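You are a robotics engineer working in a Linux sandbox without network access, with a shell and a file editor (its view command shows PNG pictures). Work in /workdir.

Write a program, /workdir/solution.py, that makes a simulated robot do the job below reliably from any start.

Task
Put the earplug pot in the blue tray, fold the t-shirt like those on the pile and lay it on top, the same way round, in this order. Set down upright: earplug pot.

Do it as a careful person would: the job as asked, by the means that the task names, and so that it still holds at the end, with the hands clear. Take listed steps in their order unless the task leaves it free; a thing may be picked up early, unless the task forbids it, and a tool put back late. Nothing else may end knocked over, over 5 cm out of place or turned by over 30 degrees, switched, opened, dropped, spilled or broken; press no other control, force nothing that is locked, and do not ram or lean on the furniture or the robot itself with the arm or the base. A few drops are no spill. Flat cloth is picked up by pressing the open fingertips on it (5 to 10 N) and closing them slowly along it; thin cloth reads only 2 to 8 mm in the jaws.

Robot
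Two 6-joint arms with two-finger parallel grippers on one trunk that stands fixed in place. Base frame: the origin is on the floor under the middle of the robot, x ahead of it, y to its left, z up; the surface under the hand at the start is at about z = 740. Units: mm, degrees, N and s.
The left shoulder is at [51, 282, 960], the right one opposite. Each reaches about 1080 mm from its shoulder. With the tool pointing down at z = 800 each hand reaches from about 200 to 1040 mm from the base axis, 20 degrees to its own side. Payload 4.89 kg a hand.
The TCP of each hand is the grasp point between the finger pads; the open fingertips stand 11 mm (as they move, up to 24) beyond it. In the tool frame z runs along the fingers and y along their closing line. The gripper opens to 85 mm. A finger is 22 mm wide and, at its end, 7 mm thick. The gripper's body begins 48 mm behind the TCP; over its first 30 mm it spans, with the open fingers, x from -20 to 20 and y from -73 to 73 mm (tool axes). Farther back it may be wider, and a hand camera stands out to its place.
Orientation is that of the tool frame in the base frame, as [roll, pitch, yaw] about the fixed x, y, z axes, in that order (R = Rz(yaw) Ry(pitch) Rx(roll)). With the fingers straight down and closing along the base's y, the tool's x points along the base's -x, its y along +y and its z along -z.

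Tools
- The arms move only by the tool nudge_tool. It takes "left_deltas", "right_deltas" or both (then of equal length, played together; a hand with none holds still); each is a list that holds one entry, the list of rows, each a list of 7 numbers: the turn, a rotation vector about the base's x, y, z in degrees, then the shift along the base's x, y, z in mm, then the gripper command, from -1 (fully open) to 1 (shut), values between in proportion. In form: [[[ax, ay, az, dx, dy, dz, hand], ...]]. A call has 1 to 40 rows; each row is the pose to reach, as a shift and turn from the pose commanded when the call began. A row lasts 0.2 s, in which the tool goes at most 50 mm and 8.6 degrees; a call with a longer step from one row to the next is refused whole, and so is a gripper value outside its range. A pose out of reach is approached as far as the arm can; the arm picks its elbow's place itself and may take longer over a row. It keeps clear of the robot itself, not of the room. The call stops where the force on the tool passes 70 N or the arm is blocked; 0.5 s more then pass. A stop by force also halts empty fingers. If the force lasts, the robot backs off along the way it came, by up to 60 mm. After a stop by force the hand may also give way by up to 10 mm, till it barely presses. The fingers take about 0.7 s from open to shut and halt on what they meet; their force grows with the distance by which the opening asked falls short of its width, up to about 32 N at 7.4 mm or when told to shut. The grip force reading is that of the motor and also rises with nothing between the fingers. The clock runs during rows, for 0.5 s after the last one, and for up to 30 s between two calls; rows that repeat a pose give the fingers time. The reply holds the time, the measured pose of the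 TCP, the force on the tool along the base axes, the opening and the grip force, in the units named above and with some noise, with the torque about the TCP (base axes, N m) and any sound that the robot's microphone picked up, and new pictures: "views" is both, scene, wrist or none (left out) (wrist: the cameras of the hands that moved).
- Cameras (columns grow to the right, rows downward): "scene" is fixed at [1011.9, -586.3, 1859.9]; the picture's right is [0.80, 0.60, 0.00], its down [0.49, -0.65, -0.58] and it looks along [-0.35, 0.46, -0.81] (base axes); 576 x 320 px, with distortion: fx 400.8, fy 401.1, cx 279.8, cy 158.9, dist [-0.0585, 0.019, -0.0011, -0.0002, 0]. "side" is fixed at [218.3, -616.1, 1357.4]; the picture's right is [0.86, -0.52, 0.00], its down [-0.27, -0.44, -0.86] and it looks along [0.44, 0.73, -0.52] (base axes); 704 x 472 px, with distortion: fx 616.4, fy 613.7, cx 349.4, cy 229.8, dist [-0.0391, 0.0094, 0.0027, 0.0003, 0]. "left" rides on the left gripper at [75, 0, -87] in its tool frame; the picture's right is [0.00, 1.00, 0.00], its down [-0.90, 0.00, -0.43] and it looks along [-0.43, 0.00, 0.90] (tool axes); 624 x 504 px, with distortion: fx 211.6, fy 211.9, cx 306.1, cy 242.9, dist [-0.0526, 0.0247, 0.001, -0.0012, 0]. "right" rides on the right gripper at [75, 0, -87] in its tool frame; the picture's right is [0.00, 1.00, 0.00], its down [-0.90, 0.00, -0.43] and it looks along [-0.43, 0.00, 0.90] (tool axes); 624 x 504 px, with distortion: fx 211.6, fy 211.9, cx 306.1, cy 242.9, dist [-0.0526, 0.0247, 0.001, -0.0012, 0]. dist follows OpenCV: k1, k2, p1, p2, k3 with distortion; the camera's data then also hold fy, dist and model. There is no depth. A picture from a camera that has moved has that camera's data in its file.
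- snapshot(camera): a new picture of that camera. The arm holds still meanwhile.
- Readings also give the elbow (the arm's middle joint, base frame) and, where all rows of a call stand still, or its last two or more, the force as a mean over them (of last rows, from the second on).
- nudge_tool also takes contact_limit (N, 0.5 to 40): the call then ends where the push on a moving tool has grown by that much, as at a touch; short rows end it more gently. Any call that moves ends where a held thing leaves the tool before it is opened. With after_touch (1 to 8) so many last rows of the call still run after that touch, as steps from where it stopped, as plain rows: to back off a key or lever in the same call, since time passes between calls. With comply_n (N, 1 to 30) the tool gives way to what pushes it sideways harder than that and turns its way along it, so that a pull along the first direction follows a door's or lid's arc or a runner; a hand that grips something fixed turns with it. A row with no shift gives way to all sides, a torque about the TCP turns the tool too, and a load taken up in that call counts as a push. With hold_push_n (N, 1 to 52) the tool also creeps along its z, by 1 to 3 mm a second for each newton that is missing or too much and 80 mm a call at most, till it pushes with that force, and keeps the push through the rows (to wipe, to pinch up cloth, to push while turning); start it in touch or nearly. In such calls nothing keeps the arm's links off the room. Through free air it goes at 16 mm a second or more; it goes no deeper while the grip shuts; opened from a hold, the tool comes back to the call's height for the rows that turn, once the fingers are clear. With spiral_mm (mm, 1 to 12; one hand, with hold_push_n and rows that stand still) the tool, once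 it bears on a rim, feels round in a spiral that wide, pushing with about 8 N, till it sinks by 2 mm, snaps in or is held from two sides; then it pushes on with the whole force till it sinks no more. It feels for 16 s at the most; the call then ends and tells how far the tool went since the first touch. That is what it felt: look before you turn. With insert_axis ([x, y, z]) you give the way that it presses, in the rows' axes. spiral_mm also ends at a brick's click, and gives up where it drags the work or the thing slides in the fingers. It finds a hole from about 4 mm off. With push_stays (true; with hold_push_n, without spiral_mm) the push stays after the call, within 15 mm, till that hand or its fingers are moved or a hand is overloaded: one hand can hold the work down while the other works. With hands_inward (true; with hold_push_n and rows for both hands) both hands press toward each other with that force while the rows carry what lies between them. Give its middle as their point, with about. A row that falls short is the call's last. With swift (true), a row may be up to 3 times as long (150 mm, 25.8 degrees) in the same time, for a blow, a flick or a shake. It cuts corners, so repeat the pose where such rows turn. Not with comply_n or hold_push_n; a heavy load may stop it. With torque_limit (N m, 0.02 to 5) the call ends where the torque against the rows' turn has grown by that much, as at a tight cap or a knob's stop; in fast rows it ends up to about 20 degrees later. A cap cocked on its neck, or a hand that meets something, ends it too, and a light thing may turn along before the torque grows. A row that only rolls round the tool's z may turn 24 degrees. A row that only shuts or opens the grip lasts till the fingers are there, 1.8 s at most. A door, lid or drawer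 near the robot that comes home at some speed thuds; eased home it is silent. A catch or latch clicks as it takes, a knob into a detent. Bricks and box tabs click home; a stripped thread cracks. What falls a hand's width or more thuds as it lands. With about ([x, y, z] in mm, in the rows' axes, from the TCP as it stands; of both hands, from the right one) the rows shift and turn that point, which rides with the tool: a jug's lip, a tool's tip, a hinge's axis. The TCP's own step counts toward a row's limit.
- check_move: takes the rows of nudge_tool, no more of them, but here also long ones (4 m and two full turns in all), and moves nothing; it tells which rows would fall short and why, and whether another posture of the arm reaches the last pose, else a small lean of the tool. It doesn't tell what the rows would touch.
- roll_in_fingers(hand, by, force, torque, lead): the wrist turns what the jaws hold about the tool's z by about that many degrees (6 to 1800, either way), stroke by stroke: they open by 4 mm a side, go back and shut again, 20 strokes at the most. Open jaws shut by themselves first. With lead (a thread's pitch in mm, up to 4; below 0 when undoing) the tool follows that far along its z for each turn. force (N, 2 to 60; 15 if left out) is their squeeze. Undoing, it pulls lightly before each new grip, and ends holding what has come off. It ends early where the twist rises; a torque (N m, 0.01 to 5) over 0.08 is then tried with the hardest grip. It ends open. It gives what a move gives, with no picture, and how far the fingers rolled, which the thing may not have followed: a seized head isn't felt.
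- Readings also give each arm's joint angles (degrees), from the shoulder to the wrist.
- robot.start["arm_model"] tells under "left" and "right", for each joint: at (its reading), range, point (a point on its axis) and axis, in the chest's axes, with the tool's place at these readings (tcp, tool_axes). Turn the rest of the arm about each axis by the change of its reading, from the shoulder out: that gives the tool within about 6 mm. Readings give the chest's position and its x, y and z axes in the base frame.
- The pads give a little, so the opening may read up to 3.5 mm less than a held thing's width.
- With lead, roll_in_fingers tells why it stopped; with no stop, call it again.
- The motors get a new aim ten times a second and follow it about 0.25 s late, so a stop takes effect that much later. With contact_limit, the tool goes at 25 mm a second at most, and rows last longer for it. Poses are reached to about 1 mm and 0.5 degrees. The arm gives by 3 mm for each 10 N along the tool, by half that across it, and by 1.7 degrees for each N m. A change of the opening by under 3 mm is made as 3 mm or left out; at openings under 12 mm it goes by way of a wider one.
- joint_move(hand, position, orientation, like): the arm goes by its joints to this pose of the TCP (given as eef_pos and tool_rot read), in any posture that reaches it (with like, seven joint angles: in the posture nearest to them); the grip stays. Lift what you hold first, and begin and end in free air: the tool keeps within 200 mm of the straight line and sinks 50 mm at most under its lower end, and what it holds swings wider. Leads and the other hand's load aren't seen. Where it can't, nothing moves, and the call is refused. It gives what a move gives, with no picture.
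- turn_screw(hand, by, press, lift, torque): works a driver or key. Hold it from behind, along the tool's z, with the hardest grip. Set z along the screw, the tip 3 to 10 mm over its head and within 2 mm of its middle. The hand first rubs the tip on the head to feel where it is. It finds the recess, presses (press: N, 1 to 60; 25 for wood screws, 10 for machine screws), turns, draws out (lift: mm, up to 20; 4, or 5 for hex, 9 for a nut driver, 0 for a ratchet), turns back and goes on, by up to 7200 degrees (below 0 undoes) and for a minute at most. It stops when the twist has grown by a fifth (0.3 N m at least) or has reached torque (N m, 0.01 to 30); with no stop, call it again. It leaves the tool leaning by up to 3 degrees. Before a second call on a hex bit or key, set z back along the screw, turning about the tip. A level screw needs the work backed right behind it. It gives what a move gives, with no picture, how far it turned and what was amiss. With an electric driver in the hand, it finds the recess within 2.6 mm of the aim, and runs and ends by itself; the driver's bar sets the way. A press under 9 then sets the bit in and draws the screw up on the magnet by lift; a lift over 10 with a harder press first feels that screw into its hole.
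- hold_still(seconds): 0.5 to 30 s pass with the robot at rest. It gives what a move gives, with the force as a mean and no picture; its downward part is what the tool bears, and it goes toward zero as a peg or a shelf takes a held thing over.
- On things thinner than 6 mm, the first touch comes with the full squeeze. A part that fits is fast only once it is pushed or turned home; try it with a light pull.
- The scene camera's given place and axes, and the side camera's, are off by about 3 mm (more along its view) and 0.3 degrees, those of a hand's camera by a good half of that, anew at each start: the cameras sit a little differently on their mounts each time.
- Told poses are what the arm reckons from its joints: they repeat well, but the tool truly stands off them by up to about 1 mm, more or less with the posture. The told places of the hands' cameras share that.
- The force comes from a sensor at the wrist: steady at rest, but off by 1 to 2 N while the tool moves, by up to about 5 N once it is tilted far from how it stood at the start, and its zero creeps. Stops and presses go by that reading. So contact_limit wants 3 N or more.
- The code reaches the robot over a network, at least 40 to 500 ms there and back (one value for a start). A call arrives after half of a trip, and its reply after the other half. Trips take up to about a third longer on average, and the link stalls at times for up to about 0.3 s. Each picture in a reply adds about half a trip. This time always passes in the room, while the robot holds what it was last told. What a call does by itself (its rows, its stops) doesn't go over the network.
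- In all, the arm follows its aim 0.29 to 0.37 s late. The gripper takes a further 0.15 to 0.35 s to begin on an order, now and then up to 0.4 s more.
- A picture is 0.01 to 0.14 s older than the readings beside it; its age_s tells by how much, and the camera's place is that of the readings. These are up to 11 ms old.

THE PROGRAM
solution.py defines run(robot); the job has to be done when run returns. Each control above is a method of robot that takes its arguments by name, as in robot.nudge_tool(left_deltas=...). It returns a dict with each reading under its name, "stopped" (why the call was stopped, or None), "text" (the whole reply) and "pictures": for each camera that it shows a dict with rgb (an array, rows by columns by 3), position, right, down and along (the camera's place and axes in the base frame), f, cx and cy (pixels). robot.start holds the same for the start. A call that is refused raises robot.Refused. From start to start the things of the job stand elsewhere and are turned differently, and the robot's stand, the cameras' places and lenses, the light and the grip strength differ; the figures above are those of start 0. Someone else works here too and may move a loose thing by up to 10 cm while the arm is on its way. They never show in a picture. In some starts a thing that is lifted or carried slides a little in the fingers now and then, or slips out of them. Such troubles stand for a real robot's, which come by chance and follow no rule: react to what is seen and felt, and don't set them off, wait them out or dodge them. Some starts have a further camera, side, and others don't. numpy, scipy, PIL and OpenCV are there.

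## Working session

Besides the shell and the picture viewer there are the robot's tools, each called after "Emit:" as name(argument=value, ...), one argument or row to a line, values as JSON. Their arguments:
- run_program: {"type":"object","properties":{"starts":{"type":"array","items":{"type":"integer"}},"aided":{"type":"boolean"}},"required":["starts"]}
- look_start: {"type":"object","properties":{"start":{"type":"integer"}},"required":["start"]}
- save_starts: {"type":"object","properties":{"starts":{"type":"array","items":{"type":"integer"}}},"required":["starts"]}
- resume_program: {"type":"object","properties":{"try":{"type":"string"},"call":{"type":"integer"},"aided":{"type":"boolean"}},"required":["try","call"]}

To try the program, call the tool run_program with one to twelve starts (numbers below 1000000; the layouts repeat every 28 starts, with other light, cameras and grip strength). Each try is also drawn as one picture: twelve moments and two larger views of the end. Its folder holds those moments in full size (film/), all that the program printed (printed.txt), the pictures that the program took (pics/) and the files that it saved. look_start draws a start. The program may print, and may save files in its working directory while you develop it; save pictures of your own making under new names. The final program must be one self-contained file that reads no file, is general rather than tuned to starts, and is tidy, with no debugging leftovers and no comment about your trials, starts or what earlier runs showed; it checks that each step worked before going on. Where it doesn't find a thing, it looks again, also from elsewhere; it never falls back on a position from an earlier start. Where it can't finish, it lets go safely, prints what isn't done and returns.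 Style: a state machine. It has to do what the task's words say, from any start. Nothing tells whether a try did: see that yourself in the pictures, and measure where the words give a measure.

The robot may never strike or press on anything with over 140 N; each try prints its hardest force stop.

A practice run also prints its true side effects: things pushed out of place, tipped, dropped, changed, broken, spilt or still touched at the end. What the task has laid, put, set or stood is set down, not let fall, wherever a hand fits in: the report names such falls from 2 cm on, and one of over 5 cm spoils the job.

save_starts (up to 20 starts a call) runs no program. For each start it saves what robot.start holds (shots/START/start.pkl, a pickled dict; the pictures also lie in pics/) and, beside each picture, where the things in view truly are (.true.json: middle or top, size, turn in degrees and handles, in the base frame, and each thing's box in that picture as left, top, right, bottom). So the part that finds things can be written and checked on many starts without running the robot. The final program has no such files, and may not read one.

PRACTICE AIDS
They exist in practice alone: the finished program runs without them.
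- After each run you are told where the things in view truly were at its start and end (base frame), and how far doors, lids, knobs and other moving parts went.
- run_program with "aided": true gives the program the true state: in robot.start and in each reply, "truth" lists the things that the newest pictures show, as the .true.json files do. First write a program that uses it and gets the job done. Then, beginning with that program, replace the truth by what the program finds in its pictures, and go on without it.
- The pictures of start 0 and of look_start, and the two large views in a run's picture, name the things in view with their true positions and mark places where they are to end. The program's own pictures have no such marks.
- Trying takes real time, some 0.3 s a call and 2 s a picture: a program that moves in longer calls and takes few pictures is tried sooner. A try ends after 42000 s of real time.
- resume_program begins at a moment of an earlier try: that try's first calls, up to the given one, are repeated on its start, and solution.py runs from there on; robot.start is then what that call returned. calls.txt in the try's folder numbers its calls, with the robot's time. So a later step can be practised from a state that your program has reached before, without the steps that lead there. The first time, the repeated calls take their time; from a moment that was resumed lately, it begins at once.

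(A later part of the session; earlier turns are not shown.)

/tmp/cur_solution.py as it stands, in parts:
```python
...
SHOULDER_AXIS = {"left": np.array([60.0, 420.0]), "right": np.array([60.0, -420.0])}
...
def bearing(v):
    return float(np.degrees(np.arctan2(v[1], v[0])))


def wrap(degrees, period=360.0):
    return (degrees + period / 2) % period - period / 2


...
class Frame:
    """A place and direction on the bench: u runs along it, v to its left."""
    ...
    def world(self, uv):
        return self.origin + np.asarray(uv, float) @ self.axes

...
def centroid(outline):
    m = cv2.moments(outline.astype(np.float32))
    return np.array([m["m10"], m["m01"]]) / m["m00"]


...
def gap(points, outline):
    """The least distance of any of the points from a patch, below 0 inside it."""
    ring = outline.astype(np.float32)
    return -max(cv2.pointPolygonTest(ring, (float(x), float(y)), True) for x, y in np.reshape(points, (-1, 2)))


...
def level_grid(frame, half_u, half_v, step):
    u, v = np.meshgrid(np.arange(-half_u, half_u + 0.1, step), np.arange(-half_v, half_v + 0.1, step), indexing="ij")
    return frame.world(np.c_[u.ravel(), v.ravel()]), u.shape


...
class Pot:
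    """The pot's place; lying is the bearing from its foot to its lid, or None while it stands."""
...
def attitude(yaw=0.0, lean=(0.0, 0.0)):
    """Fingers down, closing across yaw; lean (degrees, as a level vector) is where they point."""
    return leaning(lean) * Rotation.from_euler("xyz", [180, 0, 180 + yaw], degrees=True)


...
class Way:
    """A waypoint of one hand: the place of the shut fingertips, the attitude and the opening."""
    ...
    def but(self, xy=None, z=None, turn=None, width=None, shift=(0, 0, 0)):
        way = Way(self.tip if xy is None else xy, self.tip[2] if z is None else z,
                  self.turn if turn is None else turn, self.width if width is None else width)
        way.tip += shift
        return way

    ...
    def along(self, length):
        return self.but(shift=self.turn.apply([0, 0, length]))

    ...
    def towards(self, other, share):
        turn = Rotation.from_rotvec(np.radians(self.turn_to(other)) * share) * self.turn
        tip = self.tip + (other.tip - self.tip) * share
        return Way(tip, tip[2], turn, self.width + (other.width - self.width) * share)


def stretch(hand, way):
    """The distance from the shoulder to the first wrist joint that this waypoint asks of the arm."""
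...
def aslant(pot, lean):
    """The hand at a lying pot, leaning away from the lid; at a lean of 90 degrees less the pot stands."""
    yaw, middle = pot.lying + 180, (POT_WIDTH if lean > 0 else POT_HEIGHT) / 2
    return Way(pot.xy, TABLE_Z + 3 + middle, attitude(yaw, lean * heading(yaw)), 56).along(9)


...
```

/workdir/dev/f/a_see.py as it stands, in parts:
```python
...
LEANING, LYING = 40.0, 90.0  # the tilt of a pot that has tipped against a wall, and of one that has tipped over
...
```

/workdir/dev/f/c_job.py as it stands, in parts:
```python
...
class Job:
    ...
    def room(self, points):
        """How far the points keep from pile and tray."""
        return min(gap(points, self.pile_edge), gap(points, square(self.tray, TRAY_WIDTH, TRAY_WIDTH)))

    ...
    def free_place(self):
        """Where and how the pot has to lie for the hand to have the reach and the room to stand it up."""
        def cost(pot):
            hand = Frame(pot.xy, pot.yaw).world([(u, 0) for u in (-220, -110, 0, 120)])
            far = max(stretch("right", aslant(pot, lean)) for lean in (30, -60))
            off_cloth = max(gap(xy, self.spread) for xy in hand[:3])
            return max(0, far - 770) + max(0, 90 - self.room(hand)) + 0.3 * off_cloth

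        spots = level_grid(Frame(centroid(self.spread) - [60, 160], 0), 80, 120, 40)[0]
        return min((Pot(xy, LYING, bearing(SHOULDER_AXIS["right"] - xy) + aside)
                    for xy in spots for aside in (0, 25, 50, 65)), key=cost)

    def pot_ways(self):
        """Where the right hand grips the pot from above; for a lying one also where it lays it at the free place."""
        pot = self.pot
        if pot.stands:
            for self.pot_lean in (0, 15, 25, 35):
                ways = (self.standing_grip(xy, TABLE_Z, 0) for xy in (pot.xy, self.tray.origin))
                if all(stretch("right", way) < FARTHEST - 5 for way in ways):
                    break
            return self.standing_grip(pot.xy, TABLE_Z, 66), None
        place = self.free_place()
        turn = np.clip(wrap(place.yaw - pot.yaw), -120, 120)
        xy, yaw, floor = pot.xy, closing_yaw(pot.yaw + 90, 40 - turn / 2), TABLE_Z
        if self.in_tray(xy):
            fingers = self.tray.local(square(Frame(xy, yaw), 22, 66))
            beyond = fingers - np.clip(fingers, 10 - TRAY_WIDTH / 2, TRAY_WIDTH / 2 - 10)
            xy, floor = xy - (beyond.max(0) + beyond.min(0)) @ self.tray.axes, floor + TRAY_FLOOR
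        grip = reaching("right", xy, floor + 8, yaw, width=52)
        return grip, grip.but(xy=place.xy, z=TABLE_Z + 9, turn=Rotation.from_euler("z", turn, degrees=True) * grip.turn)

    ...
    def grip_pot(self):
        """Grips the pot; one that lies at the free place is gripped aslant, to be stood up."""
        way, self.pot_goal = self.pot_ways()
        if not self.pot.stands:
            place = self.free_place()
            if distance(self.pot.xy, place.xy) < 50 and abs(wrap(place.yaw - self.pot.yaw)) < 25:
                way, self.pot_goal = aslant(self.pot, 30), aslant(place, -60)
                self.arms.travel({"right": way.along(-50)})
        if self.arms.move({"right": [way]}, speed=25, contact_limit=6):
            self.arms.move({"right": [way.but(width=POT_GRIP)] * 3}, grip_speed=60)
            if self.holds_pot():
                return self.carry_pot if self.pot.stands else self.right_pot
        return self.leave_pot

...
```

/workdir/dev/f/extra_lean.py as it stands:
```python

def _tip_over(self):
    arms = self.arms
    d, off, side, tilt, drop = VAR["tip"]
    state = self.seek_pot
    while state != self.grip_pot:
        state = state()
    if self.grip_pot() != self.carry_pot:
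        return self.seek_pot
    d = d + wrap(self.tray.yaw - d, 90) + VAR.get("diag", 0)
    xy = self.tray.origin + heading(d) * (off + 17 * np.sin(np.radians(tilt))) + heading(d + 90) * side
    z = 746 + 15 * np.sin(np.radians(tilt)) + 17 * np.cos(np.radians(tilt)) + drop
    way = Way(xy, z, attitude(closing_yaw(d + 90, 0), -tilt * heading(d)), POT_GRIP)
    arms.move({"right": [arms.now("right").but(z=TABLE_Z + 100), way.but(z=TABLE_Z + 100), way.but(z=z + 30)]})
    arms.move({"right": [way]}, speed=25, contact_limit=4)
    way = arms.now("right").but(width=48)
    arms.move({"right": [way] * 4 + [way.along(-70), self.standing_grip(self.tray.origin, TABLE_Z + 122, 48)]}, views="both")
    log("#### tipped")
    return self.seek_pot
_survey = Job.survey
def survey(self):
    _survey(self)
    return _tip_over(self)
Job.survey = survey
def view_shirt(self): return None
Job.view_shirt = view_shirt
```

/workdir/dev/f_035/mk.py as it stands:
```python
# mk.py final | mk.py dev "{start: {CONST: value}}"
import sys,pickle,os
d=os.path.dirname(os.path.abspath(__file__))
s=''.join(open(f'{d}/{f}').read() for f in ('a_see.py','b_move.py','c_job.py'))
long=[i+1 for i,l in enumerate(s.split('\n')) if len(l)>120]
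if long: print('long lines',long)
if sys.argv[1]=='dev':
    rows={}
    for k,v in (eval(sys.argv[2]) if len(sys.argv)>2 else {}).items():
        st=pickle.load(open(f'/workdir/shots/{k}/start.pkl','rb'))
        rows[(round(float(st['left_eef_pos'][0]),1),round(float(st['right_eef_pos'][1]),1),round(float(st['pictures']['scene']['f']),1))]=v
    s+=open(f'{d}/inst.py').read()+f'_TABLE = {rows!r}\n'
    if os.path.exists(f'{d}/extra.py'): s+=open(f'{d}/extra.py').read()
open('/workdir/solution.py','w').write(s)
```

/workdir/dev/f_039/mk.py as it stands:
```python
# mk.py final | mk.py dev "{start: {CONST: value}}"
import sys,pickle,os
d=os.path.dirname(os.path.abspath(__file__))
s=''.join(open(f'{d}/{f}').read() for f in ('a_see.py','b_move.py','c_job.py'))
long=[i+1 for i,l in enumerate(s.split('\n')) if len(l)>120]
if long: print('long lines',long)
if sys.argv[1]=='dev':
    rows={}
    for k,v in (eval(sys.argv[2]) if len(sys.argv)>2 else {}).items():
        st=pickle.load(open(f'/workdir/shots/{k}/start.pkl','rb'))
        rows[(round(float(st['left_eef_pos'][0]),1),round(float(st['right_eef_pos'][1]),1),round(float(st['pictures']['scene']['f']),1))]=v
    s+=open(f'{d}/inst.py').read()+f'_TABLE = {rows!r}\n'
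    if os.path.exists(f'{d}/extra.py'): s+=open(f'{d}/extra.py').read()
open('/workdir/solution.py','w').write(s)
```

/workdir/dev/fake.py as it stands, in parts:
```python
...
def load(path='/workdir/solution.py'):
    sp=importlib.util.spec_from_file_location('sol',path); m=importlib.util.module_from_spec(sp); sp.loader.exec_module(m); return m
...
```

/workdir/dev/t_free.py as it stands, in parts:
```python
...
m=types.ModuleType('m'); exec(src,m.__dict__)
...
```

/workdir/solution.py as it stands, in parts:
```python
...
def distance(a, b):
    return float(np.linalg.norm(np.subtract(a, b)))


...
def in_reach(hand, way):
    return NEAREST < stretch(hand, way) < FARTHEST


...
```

```bash
cd /workdir; sed -n '/#### tipped/,$p' runs/040_start1/log.txt | cut -c1-250 | head -60; cat runs/040_start1/printed.txt | tail -5; ls runs/040_start1 runs/040_start1/film
```

```text
#### tipped
== seek_pot
found [722.7, -204.6] 40.0 0 [695.9, -203.4] 0.00
== aim_at_pot
  t=27.4 (72) aim_at_pot: l [675,520,1079] d[0,0,0] s638 F[0.0,0.3,0.2] w85.3 g0.1 | r [724,-205,823] d[1,0,1] s598 F[-0.3,-0.3,0.4] w52.1 g0.1  
  t=29.4 (78) aim_at_pot: r [723,-204,801] d[0,0,-1] s594 F[-0.1,-0.2,0.5] w52.1 g0.2  
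pot ([722.7, -204.1], 40.0, 0) lean 0
== grip_pot
  t=32.6 (85) grip_pot: r [722,-205,752] d[0,0,0] s587 F[0.1,-0.1,0.0] w52.1 g0.0  
  t=35.3 (93) grip_pot: r [723,-204,752] d[1,0,0] s587 F[0.1,0.2,0.2] w32.7 g16.0  
      true earplug pot (726, -204, 774, 39)
== right_pot
  t=39.9 (110) right_pot: r [535,205,822] d[0,1,-1] s686 F[0.1,-0.4,0.0] w32.7 g16.4  
      true earplug pot (537, 203, 845, 40)
== set_pot
  t=41.3 (114) set_pot: r [536,204,788] d[0,-1,0] s680 F[0.0,-0.3,0.3] w32.7 g16.6  
      true earplug pot (537, 202, 810, 40)
  t=44.4 (137) set_pot: r [536,205,748] d[0,0,11] s675 F[-0.4,-0.3,1.9] w32.7 g15.7 FAIL stopped in row 11 (right hand): the force on the tool changed by as much as was asked; the
      true earplug pot (537, 202, 771, 40)
== leave_pot
  t=48.2 (197) leave_pot: r [536,205,823] d[0,0,0] s685 F[-0.1,-0.1,-0.1] w45.6 g0.0  
      true earplug pot (550, 181, 758, 92)
== seek_pot
found [547.8, 183.7] 90.0 306 [696.7, -200.5] 0.00
== aim_at_pot
  t=51.9 (206) aim_at_pot: l [675,520,1079] d[0,0,0] s638 F[0.1,0.0,0.1] w85.3 g0.1 | r [541,195,840] d[-6,11,22] s676 F[0.0,0.1,0.2] w48.9 g0.0 FAIL  right hand out of reach, approached as far as the arm can: row 11 (row 11: joint 6 at its end (1 is
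  t=53.7 (209) aim_at_pot: r [541,195,910] d[0,0,0] s704 F[-0.2,0.0,0.1] w51.6 g0.0  
joints
  t=61.8 (228) aim_at_pot: l [675,520,1079] d[0,0,0] s638 F[-0.2,0.0,0.1] w85.3 g0.0 | r [547,184,818] d[0,0,0] s676 F[-0.3,0.1,0.6] w51.6 g0.1  
  t=63.6 (234) aim_at_pot: r [547,182,799] d[1,0,1] s670 F[-0.3,-0.1,0.4] w51.6 g0.1  
pot ([546.4, 181.7], 90.0, 308) lean 0
== grip_pot
  t=66.1 (240) grip_pot: r [559,165,795] d[0,0,0] s647 F[0.9,0.4,-1.4] w55.6 g0.0  
  t=69.3 (260) grip_pot: r [543,185,751] d[0,0,0] s644 F[1.2,0.5,-1.6] w55.6 g0.0  
  t=71.3 (271) grip_pot: r [543,185,751] d[0,0,0] s644 F[1.1,0.5,-1.6] w31.3 g18.6  
      true earplug pot (548, 179, 757, 92)
== right_pot
  t=75.1 (281) right_pot: r [540,198,812] d[0,0,0] s817 F[-2.0,-1.6,3.3] w31.3 g18.8  
      true earplug pot (538, 203, 819, 2)
== set_pot
  t=76.3 (284) set_pot: r [539,197,803] d[0,0,-1] s817 F[-2.2,-1.8,3.6] w31.3 g18.6  
      true earplug pot (537, 203, 810, 2)
  t=79.5 (309) set_pot: r [539,198,760] d[-1,0,7] s816 F[-2.7,-1.9,5.1] w31.3 g18.3 FAIL stopped in row 11 (right hand): the force on the tool changed by as much as was asked; the
      true earplug pot (537, 203, 767, 2)
== leave_pot
  t=83.6 (346) leave_pot: r [539,197,835] d[0,0,0] s820 F[-2.0,-1.6,3.5] w46.4 g0.1  
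      true earplug pot (535, 200, 768, 8)
== seek_pot
found [533.8, 197.2] 0.00 0.00 [699.2, -207.5] 0.00
== aim_at_pot
  t=85.5 (350) aim_at_pot: l [675,520,1079] d[0,0,0] s638 F[0.3,0.1,0.1] w85.3 g0.0 | r [539,196,840] d[5,-1,13] s680 F[-2.5,-1.7,3.5] w46.4 g0.1 FAIL  right hand out of reach, approached as far as the arm can: row 2 (row 2: joint 3 at its end (1 is 
  t=88.0 (353) aim_at_pot: r [538,195,875] d[-1,-1,-35] s827 F[-2.1,-1.7,3.3] w66.4 g0.1 FAIL  right hand out of reach, approached as far as the arm can: row 2 (row 2: joint 3 at its end (1 is at the shoulder); short by 35.0 mm and 0.0 degrees)
joints
  t=92.7 (363) aim_at_pot: l [675,520,1079] d[0,0,0] s638 F[0.1,0.1,0.4] w85.3 g0.1 | r [534,197,826] d[1,0,-1] s680 F[-0.4,0.0,0.2] w66.4 g0.0  
  t=94.5 (367) aim_at_pot: r [532,200,808] d[0,0,1] s677 F[-0.2,-0.5,0.1] w66.4 g0.1  
pot ([531.6, 199.8], 0.00, 0.00) lean 0
== grip_pot
  t=97.9 (372) grip_pot: r [531,200,757] d[0,0,0] s670 F[0.1,-0.2,0.3] w66.4 g0.0  
  t=100.8 (386) grip_pot: r [532,200,757] d[0,0,0] s670 F[-0.4,-0.5,0.3] w33.5 g16.9  
      true earplug pot (535, 200, 768, 1)
Not done: folding the t-shirt; laying the t-shirt neatly on the pile.
runs/040_start1:
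calls.txt
film
film.png
log.txt
pics
printed.txt
solution.py

runs/040_start1/film:
00_0s.png
01_9s.png
02_25s.png
03_33s.png
04_48s.png
05_60s.png
06_62s.png
07_75s.png
08_85s.png
09_93s.png
10_105s.png
11_114s.png
```

```bash
cd /workdir/dev; cat > t_free2.py <<'E'
import numpy as np,cv2,pickle
from t_free import m,job
st=pickle.load(open('/workdir/shots/0/start.pkl','rb'))
class Arm:
    def __init__(s,h):
        a=st['arm_model'][h]; k=[0,1,3,4,5,6]; s.h=h
        s.q0=np.array(a['at'])[k]; s.q=s.q0.copy(); s.rg=np.array(a['range'])[k]; s.p=np.array(a['point'])[k]+[0,0,960]; s.ax=np.array(a['axis'])[k]; s.ax/=np.linalg.norm(s.ax,axis=1)[:,None]
        s.t=np.array(a['tcp'])+[0,0,960]; s.R=np.array(a['tool_axes']).T
    def fk(s,q):
        M,t,Jp,Ja=np.eye(3),np.zeros(3),[],[]
        for p,a,d in zip(s.p,s.ax,np.radians(q-s.q0)):
            Jp.append(M@p+t); Ja.append(M@a); r=cv2.Rodrigues(a*d)[0]; t=t+M@(p-r@p); M=M@r
        return M@s.t+t,M@s.R,np.array(Jp),np.array(Ja)
    def go(s,pos,rot):
        q=s.q.copy()
        for _ in range(40):
            p,r,Jp,Ja=s.fk(q); e=np.r_[pos-p,200*cv2.Rodrigues(rot@r.T)[0][:,0]]
            if np.abs(e).max()<.2: break
            Jm=np.c_[np.cross(Ja,p-Jp),200*Ja].T; q=q+np.degrees(np.linalg.solve(Jm.T@Jm+25*np.eye(6),Jm.T@e))
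        s.q=q; mg=np.minimum(q-s.rg[:,0],s.rg[:,1]-q); mg[4]=min(mg[4],abs(q[4])-15); mg[2]=min(q[2]-12,164-q[2])
        return np.abs(e).max(),mg
def follow(ways):
    A=Arm('right'); at=m.Way((552,-222),1047,m.attitude()); worst=np.full(6,999.); emax=0; qs=[]
    for w in ways:
        for t in np.linspace(0,1,9)[1:]:
            x=at.towards(w,t); e,mg=A.go(x.tcp,x.turn.as_matrix()); worst=np.minimum(worst,mg); emax=max(emax,e)
        at=w; qs.append(A.q.round().astype(int).tolist())
    return emax,worst.round().astype(int).tolist(),qs
if __name__=='__main__':
  for xy in [(600,230),(530,230),(560,110)]:
    for aside in (25,50,65,80,95,110,125,140):
        p=m.Pot(xy,90,m.bearing(m.SHOULDER_AXIS['right']-np.array(xy))+aside)
        a,b=m.aslant(p,30),m.aslant(p,-60)
        mid=m.Way(xy,850,m.attitude(m.wrap(p.yaw+180)/2))
        e,w,qs=follow([mid,a.along(-50),a,a.but(shift=(0,0,60)),b.but(shift=(0,0,60)),b,b.but(shift=(0,0,75))])
        print(xy,aside,'yaw',round(m.wrap(p.yaw+180)),[round(m.stretch('right',x)) for x in (a,b,b.but(shift=(0,0,75)))],round(e),w,qs[2],qs[5])
E
python t_free2.py
```

```text
(600, 230) 25 yaw 75 [627, 988, 993] 1242 [-4409, -23739, -31707, -21071, -6800, -10235] [35, 54, 80, 157, 71, -36] [-2832, 8044, -19873, -19086, -2047, 3226]
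(600, 230) 50 yaw 100 [659, 929, 933] 1284 [-1218, -2365, -4538, -7188, -1322, -1295] [33, 55, 72, 140, 63, -64] [52, 80, 19, 49, 130, -29]
(600, 230) 65 yaw 115 [688, 875, 878] 489 [116, -19, -103, 67, 30, 91] [32, 58, 65, 127, 60, -82] [54, 101, -22, 38, 139, -42]
(600, 230) 80 yaw 130 [722, 810, 812] 0 [114, 28, 1, 134, 23, 74] [32, 61, 56, 112, 60, -99] [56, 84, 15, 74, 147, -61]
(600, 230) 95 yaw 145 [759, 747, 745] 0 [114, 40, 27, 155, 20, 58] [33, 66, 44, 97, 62, -115] [56, 72, 48, 118, 150, -88]
(600, 230) 110 yaw 160 [794, 701, 694] 0 [114, 36, 2, 119, 23, 43] [34, 73, 27, 81, 66, -130] [56, 69, 62, 154, 147, -117]
(600, 230) 125 yaw 175 [826, 666, 656] 87 [116, -23, -86, 114, 32, 30] [35, 83, 5, 64, 71, -144] [54, 135, -71, 106, 138, -140]
(600, 230) 140 yaw -170 [851, 632, 619] 408 [119, -28, -94, 84, 46, -38] [37, 42, 91, 108, 76, 204] [51, 140, -79, 114, 124, 203]
(530, 230) 25 yaw 79 [583, 945, 950] 1267 [-6921, -5594, -11677, -3391, -2631, -7751] [38, 50, 89, 162, 71, -37] [2899, 3435, -9306, 826, -1954, -7849]
(530, 230) 50 yaw 104 [616, 886, 890] 1055 [-2098, -442, -4019, -3941, -540, -3906] [36, 51, 82, 145, 62, -65] [968, 298, 308, 4081, -419, 3939]
(530, 230) 65 yaw 119 [645, 832, 836] 43 [112, 12, -37, 102, 31, 90] [35, 52, 76, 132, 60, -83] [58, 84, 13, 57, 139, -42]
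(530, 230) 80 yaw 134 [680, 768, 770] 0 [110, 40, 27, 147, 24, 73] [35, 55, 67, 118, 60, -100] [60, 72, 40, 87, 146, -61]
(530, 230) 95 yaw 149 [716, 705, 703] 0 [110, 46, 42, 149, 20, 57] [36, 59, 58, 104, 63, -116] [60, 66, 61, 124, 150, -87]
(530, 230) 110 yaw 164 [752, 659, 652] 0 [110, 48, 28, 113, 23, 42] [37, 64, 46, 91, 67, -131] [60, 64, 72, 160, 147, -117]
(530, 230) 125 yaw 179 [783, 624, 613] 0 [112, 39, 8, 87, 32, 29] [39, 69, 33, 79, 71, -145] [58, 64, 80, 186, 138, -140]
(530, 230) 140 yaw -166 [808, 590, 577] 34 [115, 16, -39, 70, 46, -37] [40, 77, 17, 66, 77, 203] [55, 62, 88, 203, 124, 203]
(560, 110) 25 yaw 72 [508, 871, 876] 537 [126, -26, -118, 48, 55, 135] [29, 43, 103, 169, 70, -39] [44, 127, -56, 14, 114, -15]
(560, 110) 50 yaw 97 [541, 813, 818] 0 [121, 28, -12, 100, 40, 105] [26, 44, 97, 152, 62, -68] [49, 84, 11, 45, 130, -29]
(560, 110) 65 yaw 112 [571, 760, 764] 0 [119, 43, 29, 131, 31, 87] [26, 45, 91, 138, 60, -85] [51, 69, 43, 72, 139, -41]
(560, 110) 80 yaw 127 [606, 697, 699] 0 [117, 51, 50, 146, 24, 70] [26, 47, 84, 125, 61, -103] [53, 61, 63, 99, 146, -60]
(560, 110) 95 yaw 142 [643, 634, 631] 0 [116, 54, 61, 140, 20, 55] [27, 50, 76, 112, 63, -118] [54, 58, 78, 133, 150, -86]
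(560, 110) 110 yaw 157 [679, 588, 580] 0 [117, 54, 51, 105, 23, 41] [28, 53, 68, 101, 67, -133] [53, 58, 88, 168, 147, -116]
(560, 110) 125 yaw 172 [710, 554, 541] 0 [119, 53, 41, 78, 32, 28] [30, 56, 59, 91, 72, -146] [51, 59, 95, 195, 138, -140]
(560, 110) 140 yaw -173 [735, 519, 504] 0 [122, 51, 31, 61, 45, -37] [32, 60, 52, 84, 78, 202] [48, 58, 101, 212, 125, 203]
```

View /workdir/runs/040_start1/film.png

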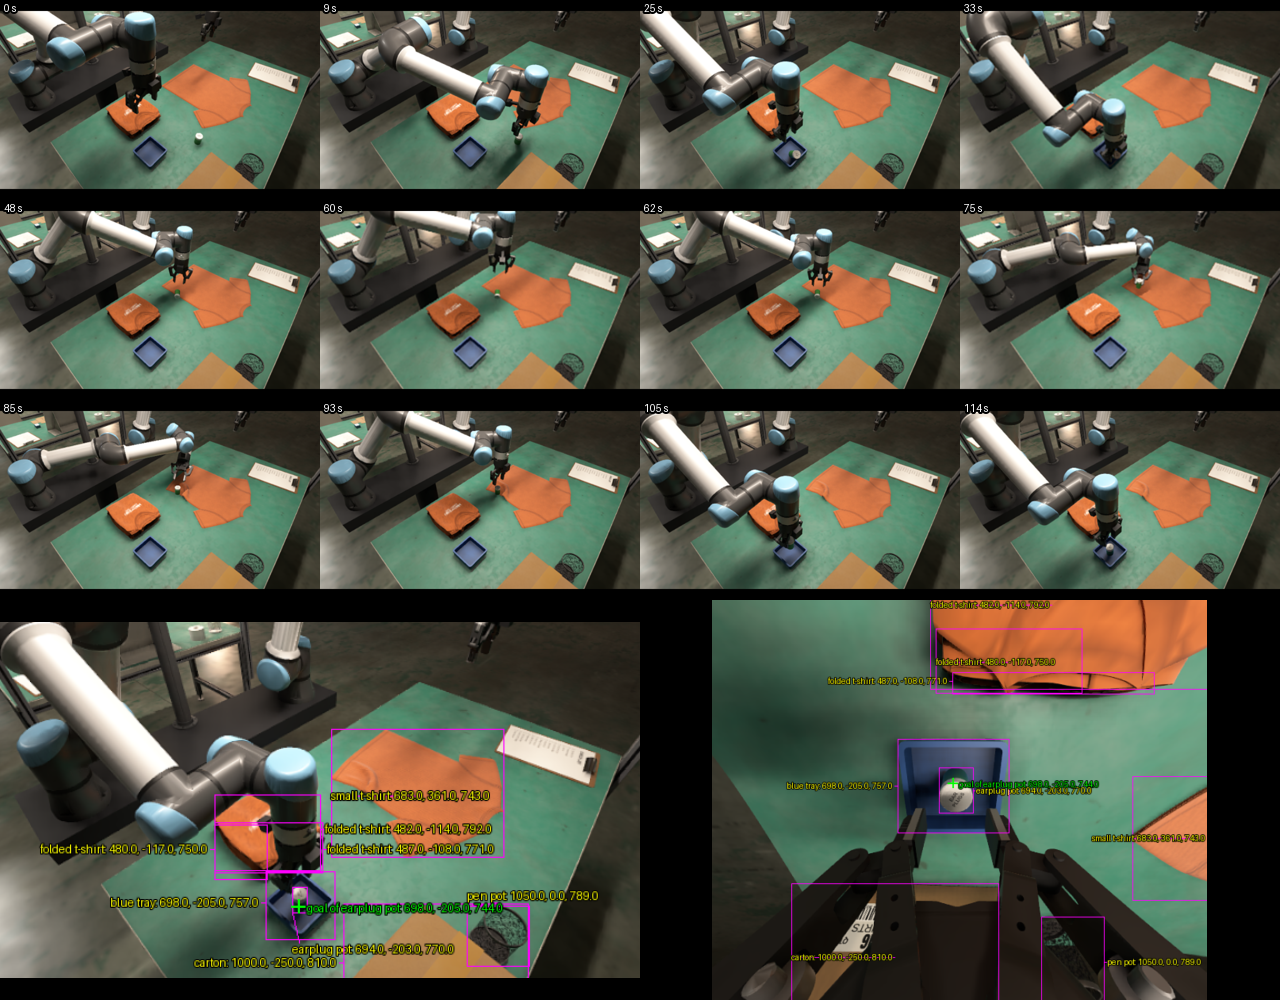

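```bash
cd /workdir/dev; python - <<'E'
p='f/c_job.py'; s=open(p).read()
old=s[s.index('        """Where and how the pot has to lie for the hand'):s.index('    def pot_ways')]
new='''        """Where and how the pot has to lie for the hand to have the reach and the room to stand it up.

        That is on the open shirt, where nothing else stands, and far enough in for the fingers to miss its edge.
        """
        def cost(pot):
            hand = Frame(pot.xy, pot.yaw).world([(u, 0) for u in (-220, -110, 0, 120)])
            far = max(stretch("right", aslant(pot, lean)) for lean in (30, -60))
            return 3 * max(0, far - 765) + max(0, 90 - self.room(hand)) + 2 * max(0, 60 + gap(pot.xy, self.spread))

        spots = level_grid(Frame(centroid(self.spread) - [80, 100], 0), 80, 60, 20)[0]
        return min((Pot(xy, LYING, bearing(SHOULDER_AXIS["right"] - xy) + aside)
                    for aside in (50, 65, 80, 95) for xy in spots), key=cost)

'''
open(p,'w').write(s.replace(old,new))
E
time python t_free.py | cut -c1-170
```

```text
0 hem [328. 237.] pile [ 497. -256.] tray [ 749. -209.] | place [414. 133.] loc [  79. -109.] aside 50 far [468, 742] room 163 gap -72 ['carton']
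1 hem [420. 367.] pile [ 482. -114.] tray [ 698. -205.] | place [507. 262.] loc [  88. -103.] aside 95 far [730, 718] room 206 gap -78 ['carton']
2 hem [378. 222.] pile [ 511. -250.] tray [ 772. -320.] | place [465. 102.] loc [  87. -120.] aside 50 far [472, 746] room 119 gap -61 []
3 hem [426. 247.] pile [ 521. -281.] tray [ 863. -170.] | place [513. 136.] loc [  91. -107.] aside 65 far [559, 749] room 188 gap -74 ['carton']
4 hem [410. 296.] pile [ 547. -110.] tray [ 819. -235.] | place [496. 183.] loc [  92. -108.] aside 80 far [622, 712] room 93 gap -73 ['carton']
5 hem [374. 192.] pile [ 520. -308.] tray [ 754. -304.] | place [460.  83.] loc [  90. -106.] aside 50 far [454, 728] room 159 gap -75 []
6 hem [450. 214.] pile [ 528. -282.] tray [ 770. -310.] | place [536. 112.] loc [  87. -101.] aside 65 far [557, 746] room 163 gap -80 ['carton']
7 hem [444. 138.] pile [ 578. -292.] tray [ 803. -370.] | place [530.  50.] loc [ 89. -86.] aside 50 far [476, 749] room 105 gap -89 []
8 hem [499. 300.] pile [ 645. -171.] tray [ 910. -103.] | place [585. 180.] loc [  86. -120.] aside 80 far [675, 763] room 139 gap -61 []
9 hem [336. 291.] pile [ 501. -198.] tray [ 771. -194.] | place [422. 176.] loc [  93. -109.] aside 65 far [540, 730] room 155 gap -72 []
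10 hem [426. 154.] pile [ 585. -369.] tray [ 916. -151.] | place [511.  50.] loc [  79. -110.] aside 50 far [463, 737] room 160 gap -71 []
11 hem [442. 272.] pile [ 558. -166.] tray [ 820. -202.] | place [529. 161.] loc [  82. -114.] aside 80 far [624, 714] room 121 gap -67 []
12 hem [424. 280.] pile [ 574. -233.] tray [ 849. -263.] | place [510. 160.] loc [  95. -112.] aside 80 far [612, 703] room 189 gap -69 ['carton']
13 hem [429. 160.] pile [ 589. -362.] tray [ 824. -369.] | place [515.  41.] loc [  86. -119.] aside 50 far [459, 733] room 166 gap -62 []
14 hem [320. 264.] pile [ 541. -269.] tray [ 792. -148.] | place [407. 149.] loc [  84. -117.] aside 50 far [478, 752] room 203 gap -64 ['carton']
15 hem [480. 350.] pile [ 615. -150.] tray [ 850. -153.] | place [566. 246.] loc [  88. -102.] aside 95 far [750, 738] room 218 gap -79 []
16 hem [528. 350.] pile [ 632. -161.] tray [ 900. -129.] | place [614. 220.] loc [  91. -126.] aside 95 far [760, 748] room 186 gap -55 []
17 hem [439. 306.] pile [ 564. -107.] tray [ 888. -140.] | place [525. 195.] loc [  83. -115.] aside 80 far [648, 738] room 99 gap -66 []
18 hem [493. 294.] pile [ 620. -241.] tray [ 850. -225.] | place [578. 168.] loc [  98. -116.] aside 80 far [661, 750] room 196 gap -65 []
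19 hem [524. 303.] pile [ 571. -151.] tray [ 816. -194.] | place [610. 185.] loc [  94. -111.] aside 95 far [732, 720] room 138 gap -70 []
20 hem [446. 266.] pile [ 569. -213.] tray [ 829. -222.] | place [532. 159.] loc [  81. -112.] aside 80 far [625, 715] room 166 gap -69 []
21 hem [322. 214.] pile [ 481. -140.] tray [ 751. -331.] | place [409. 172.] loc [ 87. -41.] aside 65 far [530, 720] room 98 gap -87 ['carton', 'pen pot']
22 hem [362. 226.] pile [ 543. -157.] tray [ 804. -275.] | place [449. 182.] loc [ 87. -43.] aside 65 far [559, 749] room 93 gap -87 ['carton']
23 hem [382. 396.] pile [470. -53.] tray [ 716. -133.] | place [468. 287.] loc [  90. -106.] aside 95 far [730, 718] room 170 gap -75 ['carton']
24 hem [466. 358.] pile [619. -57.] tray [ 899. -123.] | place [553. 238.] loc [  87. -120.] aside 95 far [736, 724] room 103 gap -61 []
25 hem [410. 317.] pile [568. -73.] tray [ 831. -125.] | place [497. 230.] loc [ 81. -92.] aside 80 far [660, 750] room 103 gap -81 []
26 hem [476. 190.] pile [ 568. -248.] tray [ 864. -351.] | place [563.  93.] loc [ 86. -99.] aside 65 far [561, 750] room 110 gap -82 []
27 hem [421. 223.] pile [ 519. -250.] tray [ 754. -245.] | place [505. 117.] loc [  69. -117.] aside 65 far [540, 730] room 144 gap -64 []
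real	0m1.695s
user	0m1.846s
sys	0m0.042s
```

```bash
cd /workdir/dev; python - <<'E'
p='f/c_job.py'; s=open(p).read()
old='''            if distance(self.pot.xy, place.xy) < 50 and abs(wrap(place.yaw - self.pot.yaw)) < 25:
                way, self.pot_goal = aslant(self.pot, 30), aslant(place, -60)
'''
new='''            there = distance(self.pot.xy, place.xy) < 45 and abs(wrap(place.yaw - self.pot.yaw)) < 25
            if there and in_reach("right", aslant(self.pot, 30)):
                way, self.pot_goal = aslant(self.pot, 30), aslant(place, -60)
'''
assert old in s
open(p,'w').write(s.replace(old,new))
E
cp f/extra_lean.py f/extra.py; python f/mk.py dev "{1:dict(tip=(0,10,0,35,0)),23:dict(tip=(-90,10,0,35,0)),15:dict(tip=(180,10,0,35,0)),16:dict(tip=(90,10,0,35,0)),24:dict(tip=(0,10,0,35,0)),4:dict(tip=(90,10,0,35,0)),8:dict(tip=(-90,10,0,35,0)),0:dict(tip=(180,10,0,35,0))}"; rm f/extra.py; python -c "import ast;ast.parse(open('/workdir/solution.py').read())"
```

```text
(no output)
```

Emit:
run_program(
  starts=[1,23,15,16,24,4,8,0],
  aided=true,
)

```text
start 1: the program ran to its end; ended at 118 s after 40 calls; force stops 0; side effects: none; picture: runs/041_start1/film.png
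truly, at the start (base frame, mm): earplug pot middle [820.0, -6.0, 766.0], turned -150.0 degrees; tray top [698.0, -205.0, 744.0], turned -90.0 degrees; small t-shirt middle [680.0, 362.0, 742.0], its own corners (two of the hem, then the upper outer ends) [[417.0, 185.0, 742.0], [424.0, 549.0, 742.0], [813.0, 633.0, 743.0], [801.0, 85.0, 742.0]], the middle of its top edge [904.0, 357.0, 742.0], 100% lying open; blue tray middle [698.0, -205.0, 757.0], turned -90.0 degrees; folded t-shirt middle [482.0, -114.0, 792.0], turned -91.0 degrees; folded t-shirt middle [487.0, -108.0, 771.0], turned -90.0 degrees; folded t-shirt middle [480.0, -117.0, 750.0], turned -92.0 degrees; carton middle [1000.0, -250.0, 810.0], turned -94.0 degrees
truly, at the end (base frame, mm): earplug pot middle [696.0, -204.0, 770.0], turned -170.0 degrees; tray top [698.0, -205.0, 744.0], turned -90.0 degrees; small t-shirt middle [680.0, 362.0, 742.0], its own corners (two of the hem, then the upper outer ends) [[420.0, 187.0, 742.0], [424.0, 549.0, 742.0], [813.0, 633.0, 742.0], [800.0, 85.0, 742.0]], the middle of its top edge [904.0, 357.0, 742.0], 100% lying open; blue tray middle [698.0, -205.0, 757.0], turned -90.0 degrees; folded t-shirt middle [482.0, -114.0, 792.0], turned -91.0 degrees; folded t-shirt middle [487.0, -108.0, 771.0], turned -90.0 degrees; folded t-shirt middle [480.0, -117.0, 750.0], turned -92.0 degrees; carton middle [1000.0, -250.0, 810.0], turned -94.0 degrees; pen pot middle [1050.0, 0.0, 789.0], turned -90.0 degrees
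Not done: folding the t-shirt; laying the t-shirt neatly on the pile.

start 23: the program ran to its end; ended at 139 s after 48 calls; force stops 0; side effects: none; picture: runs/041_start23/film.png
truly, at the start (base frame, mm): earplug pot middle [717.0, -14.0, 766.0], turned -116.0 degrees; tray top [716.0, -133.0, 744.0], turned -80.0 degrees; small t-shirt middle [641.0, 387.0, 742.0], its own corners (two of the hem, then the upper outer ends) [[375.0, 213.0, 742.0], [388.0, 578.0, 742.0], [777.0, 656.0, 743.0], [758.0, 108.0, 743.0]], the middle of its top edge [865.0, 379.0, 742.0], 100% lying open; folded t-shirt middle [470.0, -53.0, 792.0], turned -88.0 degrees; blue tray middle [716.0, -133.0, 757.0], turned -80.0 degrees; folded t-shirt middle [478.0, -46.0, 771.0], turned -87.0 degrees; folded t-shirt middle [470.0, -54.0, 750.0], turned -90.0 degrees; carton middle [1000.0, -250.0, 810.0], turned -94.0 degrees
truly, at the end (base frame, mm): earplug pot middle [715.0, -131.0, 770.0], turned -112.0 degrees; tray top [716.0, -132.0, 744.0], turned -80.0 degrees; small t-shirt middle [641.0, 387.0, 742.0], its own corners (two of the hem, then the upper outer ends) [[378.0, 214.0, 742.0], [388.0, 578.0, 742.0], [778.0, 656.0, 742.0], [757.0, 108.0, 742.0]], the middle of its top edge [865.0, 379.0, 742.0], 100% lying open; blue tray middle [716.0, -132.0, 757.0], turned -80.0 degrees; folded t-shirt middle [470.0, -53.0, 792.0], turned -88.0 degrees; folded t-shirt middle [478.0, -46.0, 771.0], turned -87.0 degrees; folded t-shirt middle [470.0, -54.0, 750.0], turned -90.0 degrees; carton middle [1000.0, -250.0, 810.0], turned -94.0 degrees; pen pot middle [1050.0, 0.0, 789.0], turned -90.0 degrees
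Not done: folding the t-shirt; laying the t-shirt neatly on the pile.

start 15: the program ran to its end; ended at 149 s after 52 calls; force stops 0; side effects: none; picture: runs/041_start15/film.png
truly, at the start (base frame, mm): earplug pot middle [750.0, 69.0, 766.0], turned 49.0 degrees; tray top [850.0, -153.0, 744.0], turned -83.0 degrees; small t-shirt middle [739.0, 346.0, 742.0], its own corners (two of the hem, then the upper outer ends) [[477.0, 167.0, 742.0], [482.0, 532.0, 742.0], [870.0, 618.0, 743.0], [862.0, 70.0, 743.0]], the middle of its top edge [963.0, 343.0, 742.0], 100% lying open; folded t-shirt middle [615.0, -150.0, 792.0], turned -92.0 degrees; folded t-shirt middle [619.0, -146.0, 771.0], turned -91.0 degrees; folded t-shirt middle [614.0, -154.0, 750.0], turned -94.0 degrees; blue tray middle [850.0, -153.0, 757.0], turned -83.0 degrees
truly, at the end (base frame, mm): earplug pot middle [848.0, -153.0, 770.0], turned -179.0 degrees; tray top [849.0, -153.0, 744.0], turned -84.0 degrees; small t-shirt middle [739.0, 346.0, 742.0], its own corners (two of the hem, then the upper outer ends) [[478.0, 168.0, 742.0], [482.0, 532.0, 742.0], [870.0, 618.0, 742.0], [862.0, 69.0, 742.0]], the middle of its top edge [963.0, 343.0, 742.0], 100% lying open; blue tray middle [849.0, -153.0, 757.0], turned -84.0 degrees; folded t-shirt middle [615.0, -150.0, 792.0], turned -92.0 degrees; folded t-shirt middle [619.0, -146.0, 771.0], turned -91.0 degrees; folded t-shirt middle [614.0, -154.0, 750.0], turned -94.0 degrees; carton middle [1150.0, -250.0, 810.0], turned -94.0 degrees; pen pot middle [1200.0, 0.0, 789.0], turned -90.0 degrees
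Not done: folding the t-shirt; laying the t-shirt neatly on the pile.

start 16: the program ran to its end; ended at 26 s after 9 calls; force stops 0; side effects: none; picture: runs/041_start16/film.png
truly, at the start (base frame, mm): earplug pot middle [861.0, -18.0, 766.0], turned 122.0 degrees; tray top [900.0, -129.0, 744.0], turned -69.0 degrees; small t-shirt middle [787.0, 339.0, 742.0], its own corners (two of the hem, then the upper outer ends) [[520.0, 168.0, 742.0], [535.0, 533.0, 742.0], [925.0, 608.0, 742.0], [902.0, 60.0, 742.0]], the middle of its top edge [1011.0, 330.0, 742.0], 100% lying open; folded t-shirt middle [632.0, -161.0, 792.0], turned -84.0 degrees; folded t-shirt middle [639.0, -150.0, 771.0], turned -82.0 degrees; folded t-shirt middle [635.0, -159.0, 750.0], turned -85.0 degrees; blue tray middle [900.0, -129.0, 757.0], turned -69.0 degrees
truly, at the end (base frame, mm): earplug pot middle [894.0, -126.0, 770.0], turned 17.0 degrees; tray top [900.0, -129.0, 744.0], turned -69.0 degrees; small t-shirt middle [787.0, 339.0, 742.0], its own corners (two of the hem, then the upper outer ends) [[520.0, 168.0, 742.0], [535.0, 533.0, 742.0], [925.0, 608.0, 742.0], [902.0, 60.0, 742.0]], the middle of its top edge [1011.0, 330.0, 742.0], 100% lying open; blue tray middle [900.0, -129.0, 757.0], turned -69.0 degrees; folded t-shirt middle [632.0, -161.0, 792.0], turned -84.0 degrees; folded t-shirt middle [639.0, -150.0, 771.0], turned -82.0 degrees; carton middle [1150.0, -250.0, 810.0], turned -94.0 degrees; folded t-shirt middle [635.0, -159.0, 750.0], turned -85.0 degrees; pen pot middle [1200.0, 0.0, 789.0], turned -90.0 degrees
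Not done: folding the t-shirt; laying the t-shirt neatly on the pile.

start 24: the program ran to its end; ended at 123 s after 43 calls; force stops 0; side effects: none; picture: runs/041_start24/film.png
truly, at the start (base frame, mm): earplug pot middle [828.0, -6.0, 766.0], turned 73.0 degrees; tray top [899.0, -123.0, 744.0], turned -120.0 degrees; small t-shirt middle [726.0, 358.0, 742.0], its own corners (two of the hem, then the upper outer ends) [[466.0, 176.0, 742.0], [467.0, 541.0, 742.0], [853.0, 632.0, 743.0], [852.0, 83.0, 743.0]], the middle of its top edge [950.0, 357.0, 742.0], 100% lying open; folded t-shirt middle [619.0, -57.0, 792.0], turned -78.0 degrees; folded t-shirt middle [625.0, -46.0, 771.0], turned -77.0 degrees; folded t-shirt middle [621.0, -53.0, 750.0], turned -80.0 degrees; blue tray middle [899.0, -123.0, 757.0], turned -120.0 degrees
truly, at the end (base frame, mm): earplug pot middle [898.0, -125.0, 770.0], turned -164.0 degrees; tray top [899.0, -123.0, 744.0], turned -120.0 degrees; small t-shirt middle [725.0, 356.0, 742.0], its own corners (two of the hem, then the upper outer ends) [[467.0, 172.0, 742.0], [465.0, 536.0, 742.0], [850.0, 631.0, 742.0], [852.0, 83.0, 742.0]], the middle of its top edge [949.0, 357.0, 742.0], 100% lying open; blue tray middle [899.0, -123.0, 757.0], turned -120.0 degrees; carton middle [1100.0, -250.0, 810.0], turned -94.0 degrees; folded t-shirt middle [619.0, -57.0, 792.0], turned -78.0 degrees; pen pot middle [1150.0, 0.0, 789.0], turned -90.0 degrees; folded t-shirt middle [625.0, -46.0, 771.0], turned -77.0 degrees; folded t-shirt middle [621.0, -53.0, 750.0], turned -80.0 degrees
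Not done: folding the t-shirt; laying the t-shirt neatly on the pile.

start 4: the program ran to its end; ended at 105 s after 38 calls; force stops 0; side effects: none; picture: runs/041_start4/film.png
truly, at the start (base frame, mm): earplug pot middle [803.0, -99.0, 766.0], turned 36.0 degrees; tray top [819.0, -235.0, 744.0], turned -86.0 degrees; small t-shirt middle [669.0, 282.0, 742.0], its own corners (two of the hem, then the upper outer ends) [[400.0, 114.0, 742.0], [419.0, 478.0, 742.0], [810.0, 550.0, 743.0], [781.0, 2.0, 743.0]], the middle of its top edge [893.0, 271.0, 742.0], 100% lying open; folded t-shirt middle [547.0, -110.0, 792.0], turned -93.0 degrees; folded t-shirt middle [551.0, -106.0, 771.0], turned -92.0 degrees; folded t-shirt middle [545.0, -114.0, 750.0], turned -94.0 degrees; blue tray middle [819.0, -235.0, 757.0], turned -86.0 degrees
truly, at the end (base frame, mm): earplug pot middle [818.0, -235.0, 770.0], turned 152.0 degrees; tray top [819.0, -235.0, 744.0], turned -86.0 degrees; small t-shirt middle [668.0, 282.0, 742.0], its own corners (two of the hem, then the upper outer ends) [[399.0, 113.0, 742.0], [419.0, 477.0, 742.0], [809.0, 549.0, 742.0], [779.0, 2.0, 742.0]], the middle of its top edge [891.0, 270.0, 742.0], 100% lying open; blue tray middle [819.0, -235.0, 757.0], turned -86.0 degrees; carton middle [1050.0, -300.0, 810.0], turned -94.0 degrees; folded t-shirt middle [547.0, -110.0, 792.0], turned -93.0 degrees; folded t-shirt middle [551.0, -106.0, 771.0], turned -92.0 degrees; folded t-shirt middle [545.0, -114.0, 750.0], turned -94.0 degrees; pen pot middle [1100.0, -50.0, 789.0], turned -90.0 degrees
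Not done: folding the t-shirt; laying the t-shirt neatly on the pile.

start 8: the program ran to its end; ended at 101 s after 35 calls; force stops 0; side effects: none; picture: runs/041_start8/film.png
truly, at the start (base frame, mm): earplug pot middle [739.0, 54.0, 766.0], turned 106.0 degrees; tray top [910.0, -103.0, 744.0], turned -87.0 degrees; small t-shirt middle [759.0, 300.0, 742.0], its own corners (two of the hem, then the upper outer ends) [[499.0, 117.0, 742.0], [499.0, 482.0, 743.0], [886.0, 574.0, 743.0], [886.0, 25.0, 743.0]], the middle of its top edge [983.0, 300.0, 742.0], 100% lying open; folded t-shirt middle [645.0, -171.0, 792.0], turned -102.0 degrees; folded t-shirt middle [650.0, -176.0, 771.0], turned -101.0 degrees; folded t-shirt middle [644.0, -179.0, 750.0], turned -104.0 degrees
truly, at the end (base frame, mm): earplug pot middle [912.0, -103.0, 770.0], turned 110.0 degrees; tray top [910.0, -103.0, 744.0], turned -87.0 degrees; small t-shirt middle [761.0, 300.0, 742.0], its own corners (two of the hem, then the upper outer ends) [[511.0, 119.0, 742.0], [500.0, 478.0, 742.0], [886.0, 574.0, 742.0], [885.0, 26.0, 742.0]], the middle of its top edge [983.0, 300.0, 742.0], 100% lying open; blue tray middle [910.0, -103.0, 757.0], turned -87.0 degrees; folded t-shirt middle [645.0, -171.0, 792.0], turned -102.0 degrees; folded t-shirt middle [650.0, -176.0, 771.0], turned -101.0 degrees; folded t-shirt middle [644.0, -179.0, 750.0], turned -104.0 degrees; pen pot middle [1200.0, -50.0, 789.0], turned -90.0 degrees; carton middle [1150.0, -300.0, 810.0], turned -94.0 degrees
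Not done: folding the t-shirt; laying the t-shirt neatly on the pile.

start 0: the program ran to its end; ended at 25 s after 9 calls; force stops 0; side effects: none; picture: runs/041_start0/film.png
truly, at the start (base frame, mm): earplug pot middle [800.0, -77.0, 766.0], turned -107.0 degrees; tray top [749.0, -209.0, 744.0], turned -67.0 degrees; small t-shirt middle [587.0, 254.0, 742.0], its own corners (two of the hem, then the upper outer ends) [[340.0, 55.0, 742.0], [316.0, 419.0, 742.0], [695.0, 537.0, 743.0], [732.0, -11.0, 743.0]], the middle of its top edge [810.0, 270.0, 742.0], 100% lying open; folded t-shirt middle [497.0, -256.0, 792.0], turned -84.0 degrees; folded t-shirt middle [504.0, -244.0, 771.0], turned -83.0 degrees; folded t-shirt middle [499.0, -253.0, 750.0], turned -85.0 degrees; blue tray middle [749.0, -209.0, 757.0], turned -67.0 degrees
truly, at the end (base frame, mm): earplug pot middle [749.0, -204.0, 770.0], turned -73.0 degrees; tray top [749.0, -209.0, 744.0], turned -67.0 degrees; small t-shirt middle [587.0, 254.0, 742.0], its own corners (two of the hem, then the upper outer ends) [[340.0, 55.0, 742.0], [316.0, 419.0, 742.0], [695.0, 537.0, 743.0], [732.0, -11.0, 743.0]], the middle of its top edge [810.0, 270.0, 742.0], 100% lying open; blue tray middle [749.0, -209.0, 757.0], turned -67.0 degrees; folded t-shirt middle [497.0, -256.0, 792.0], turned -84.0 degrees; folded t-shirt middle [504.0, -244.0, 771.0], turned -83.0 degrees; folded t-shirt middle [499.0, -253.0, 750.0], turned -85.0 degrees; carton middle [1000.0, -350.0, 810.0], turned -94.0 degrees; pen pot middle [1050.0, -100.0, 789.0], turned -90.0 degrees
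Not done: folding the t-shirt; laying the t-shirt neatly on the pile.
```

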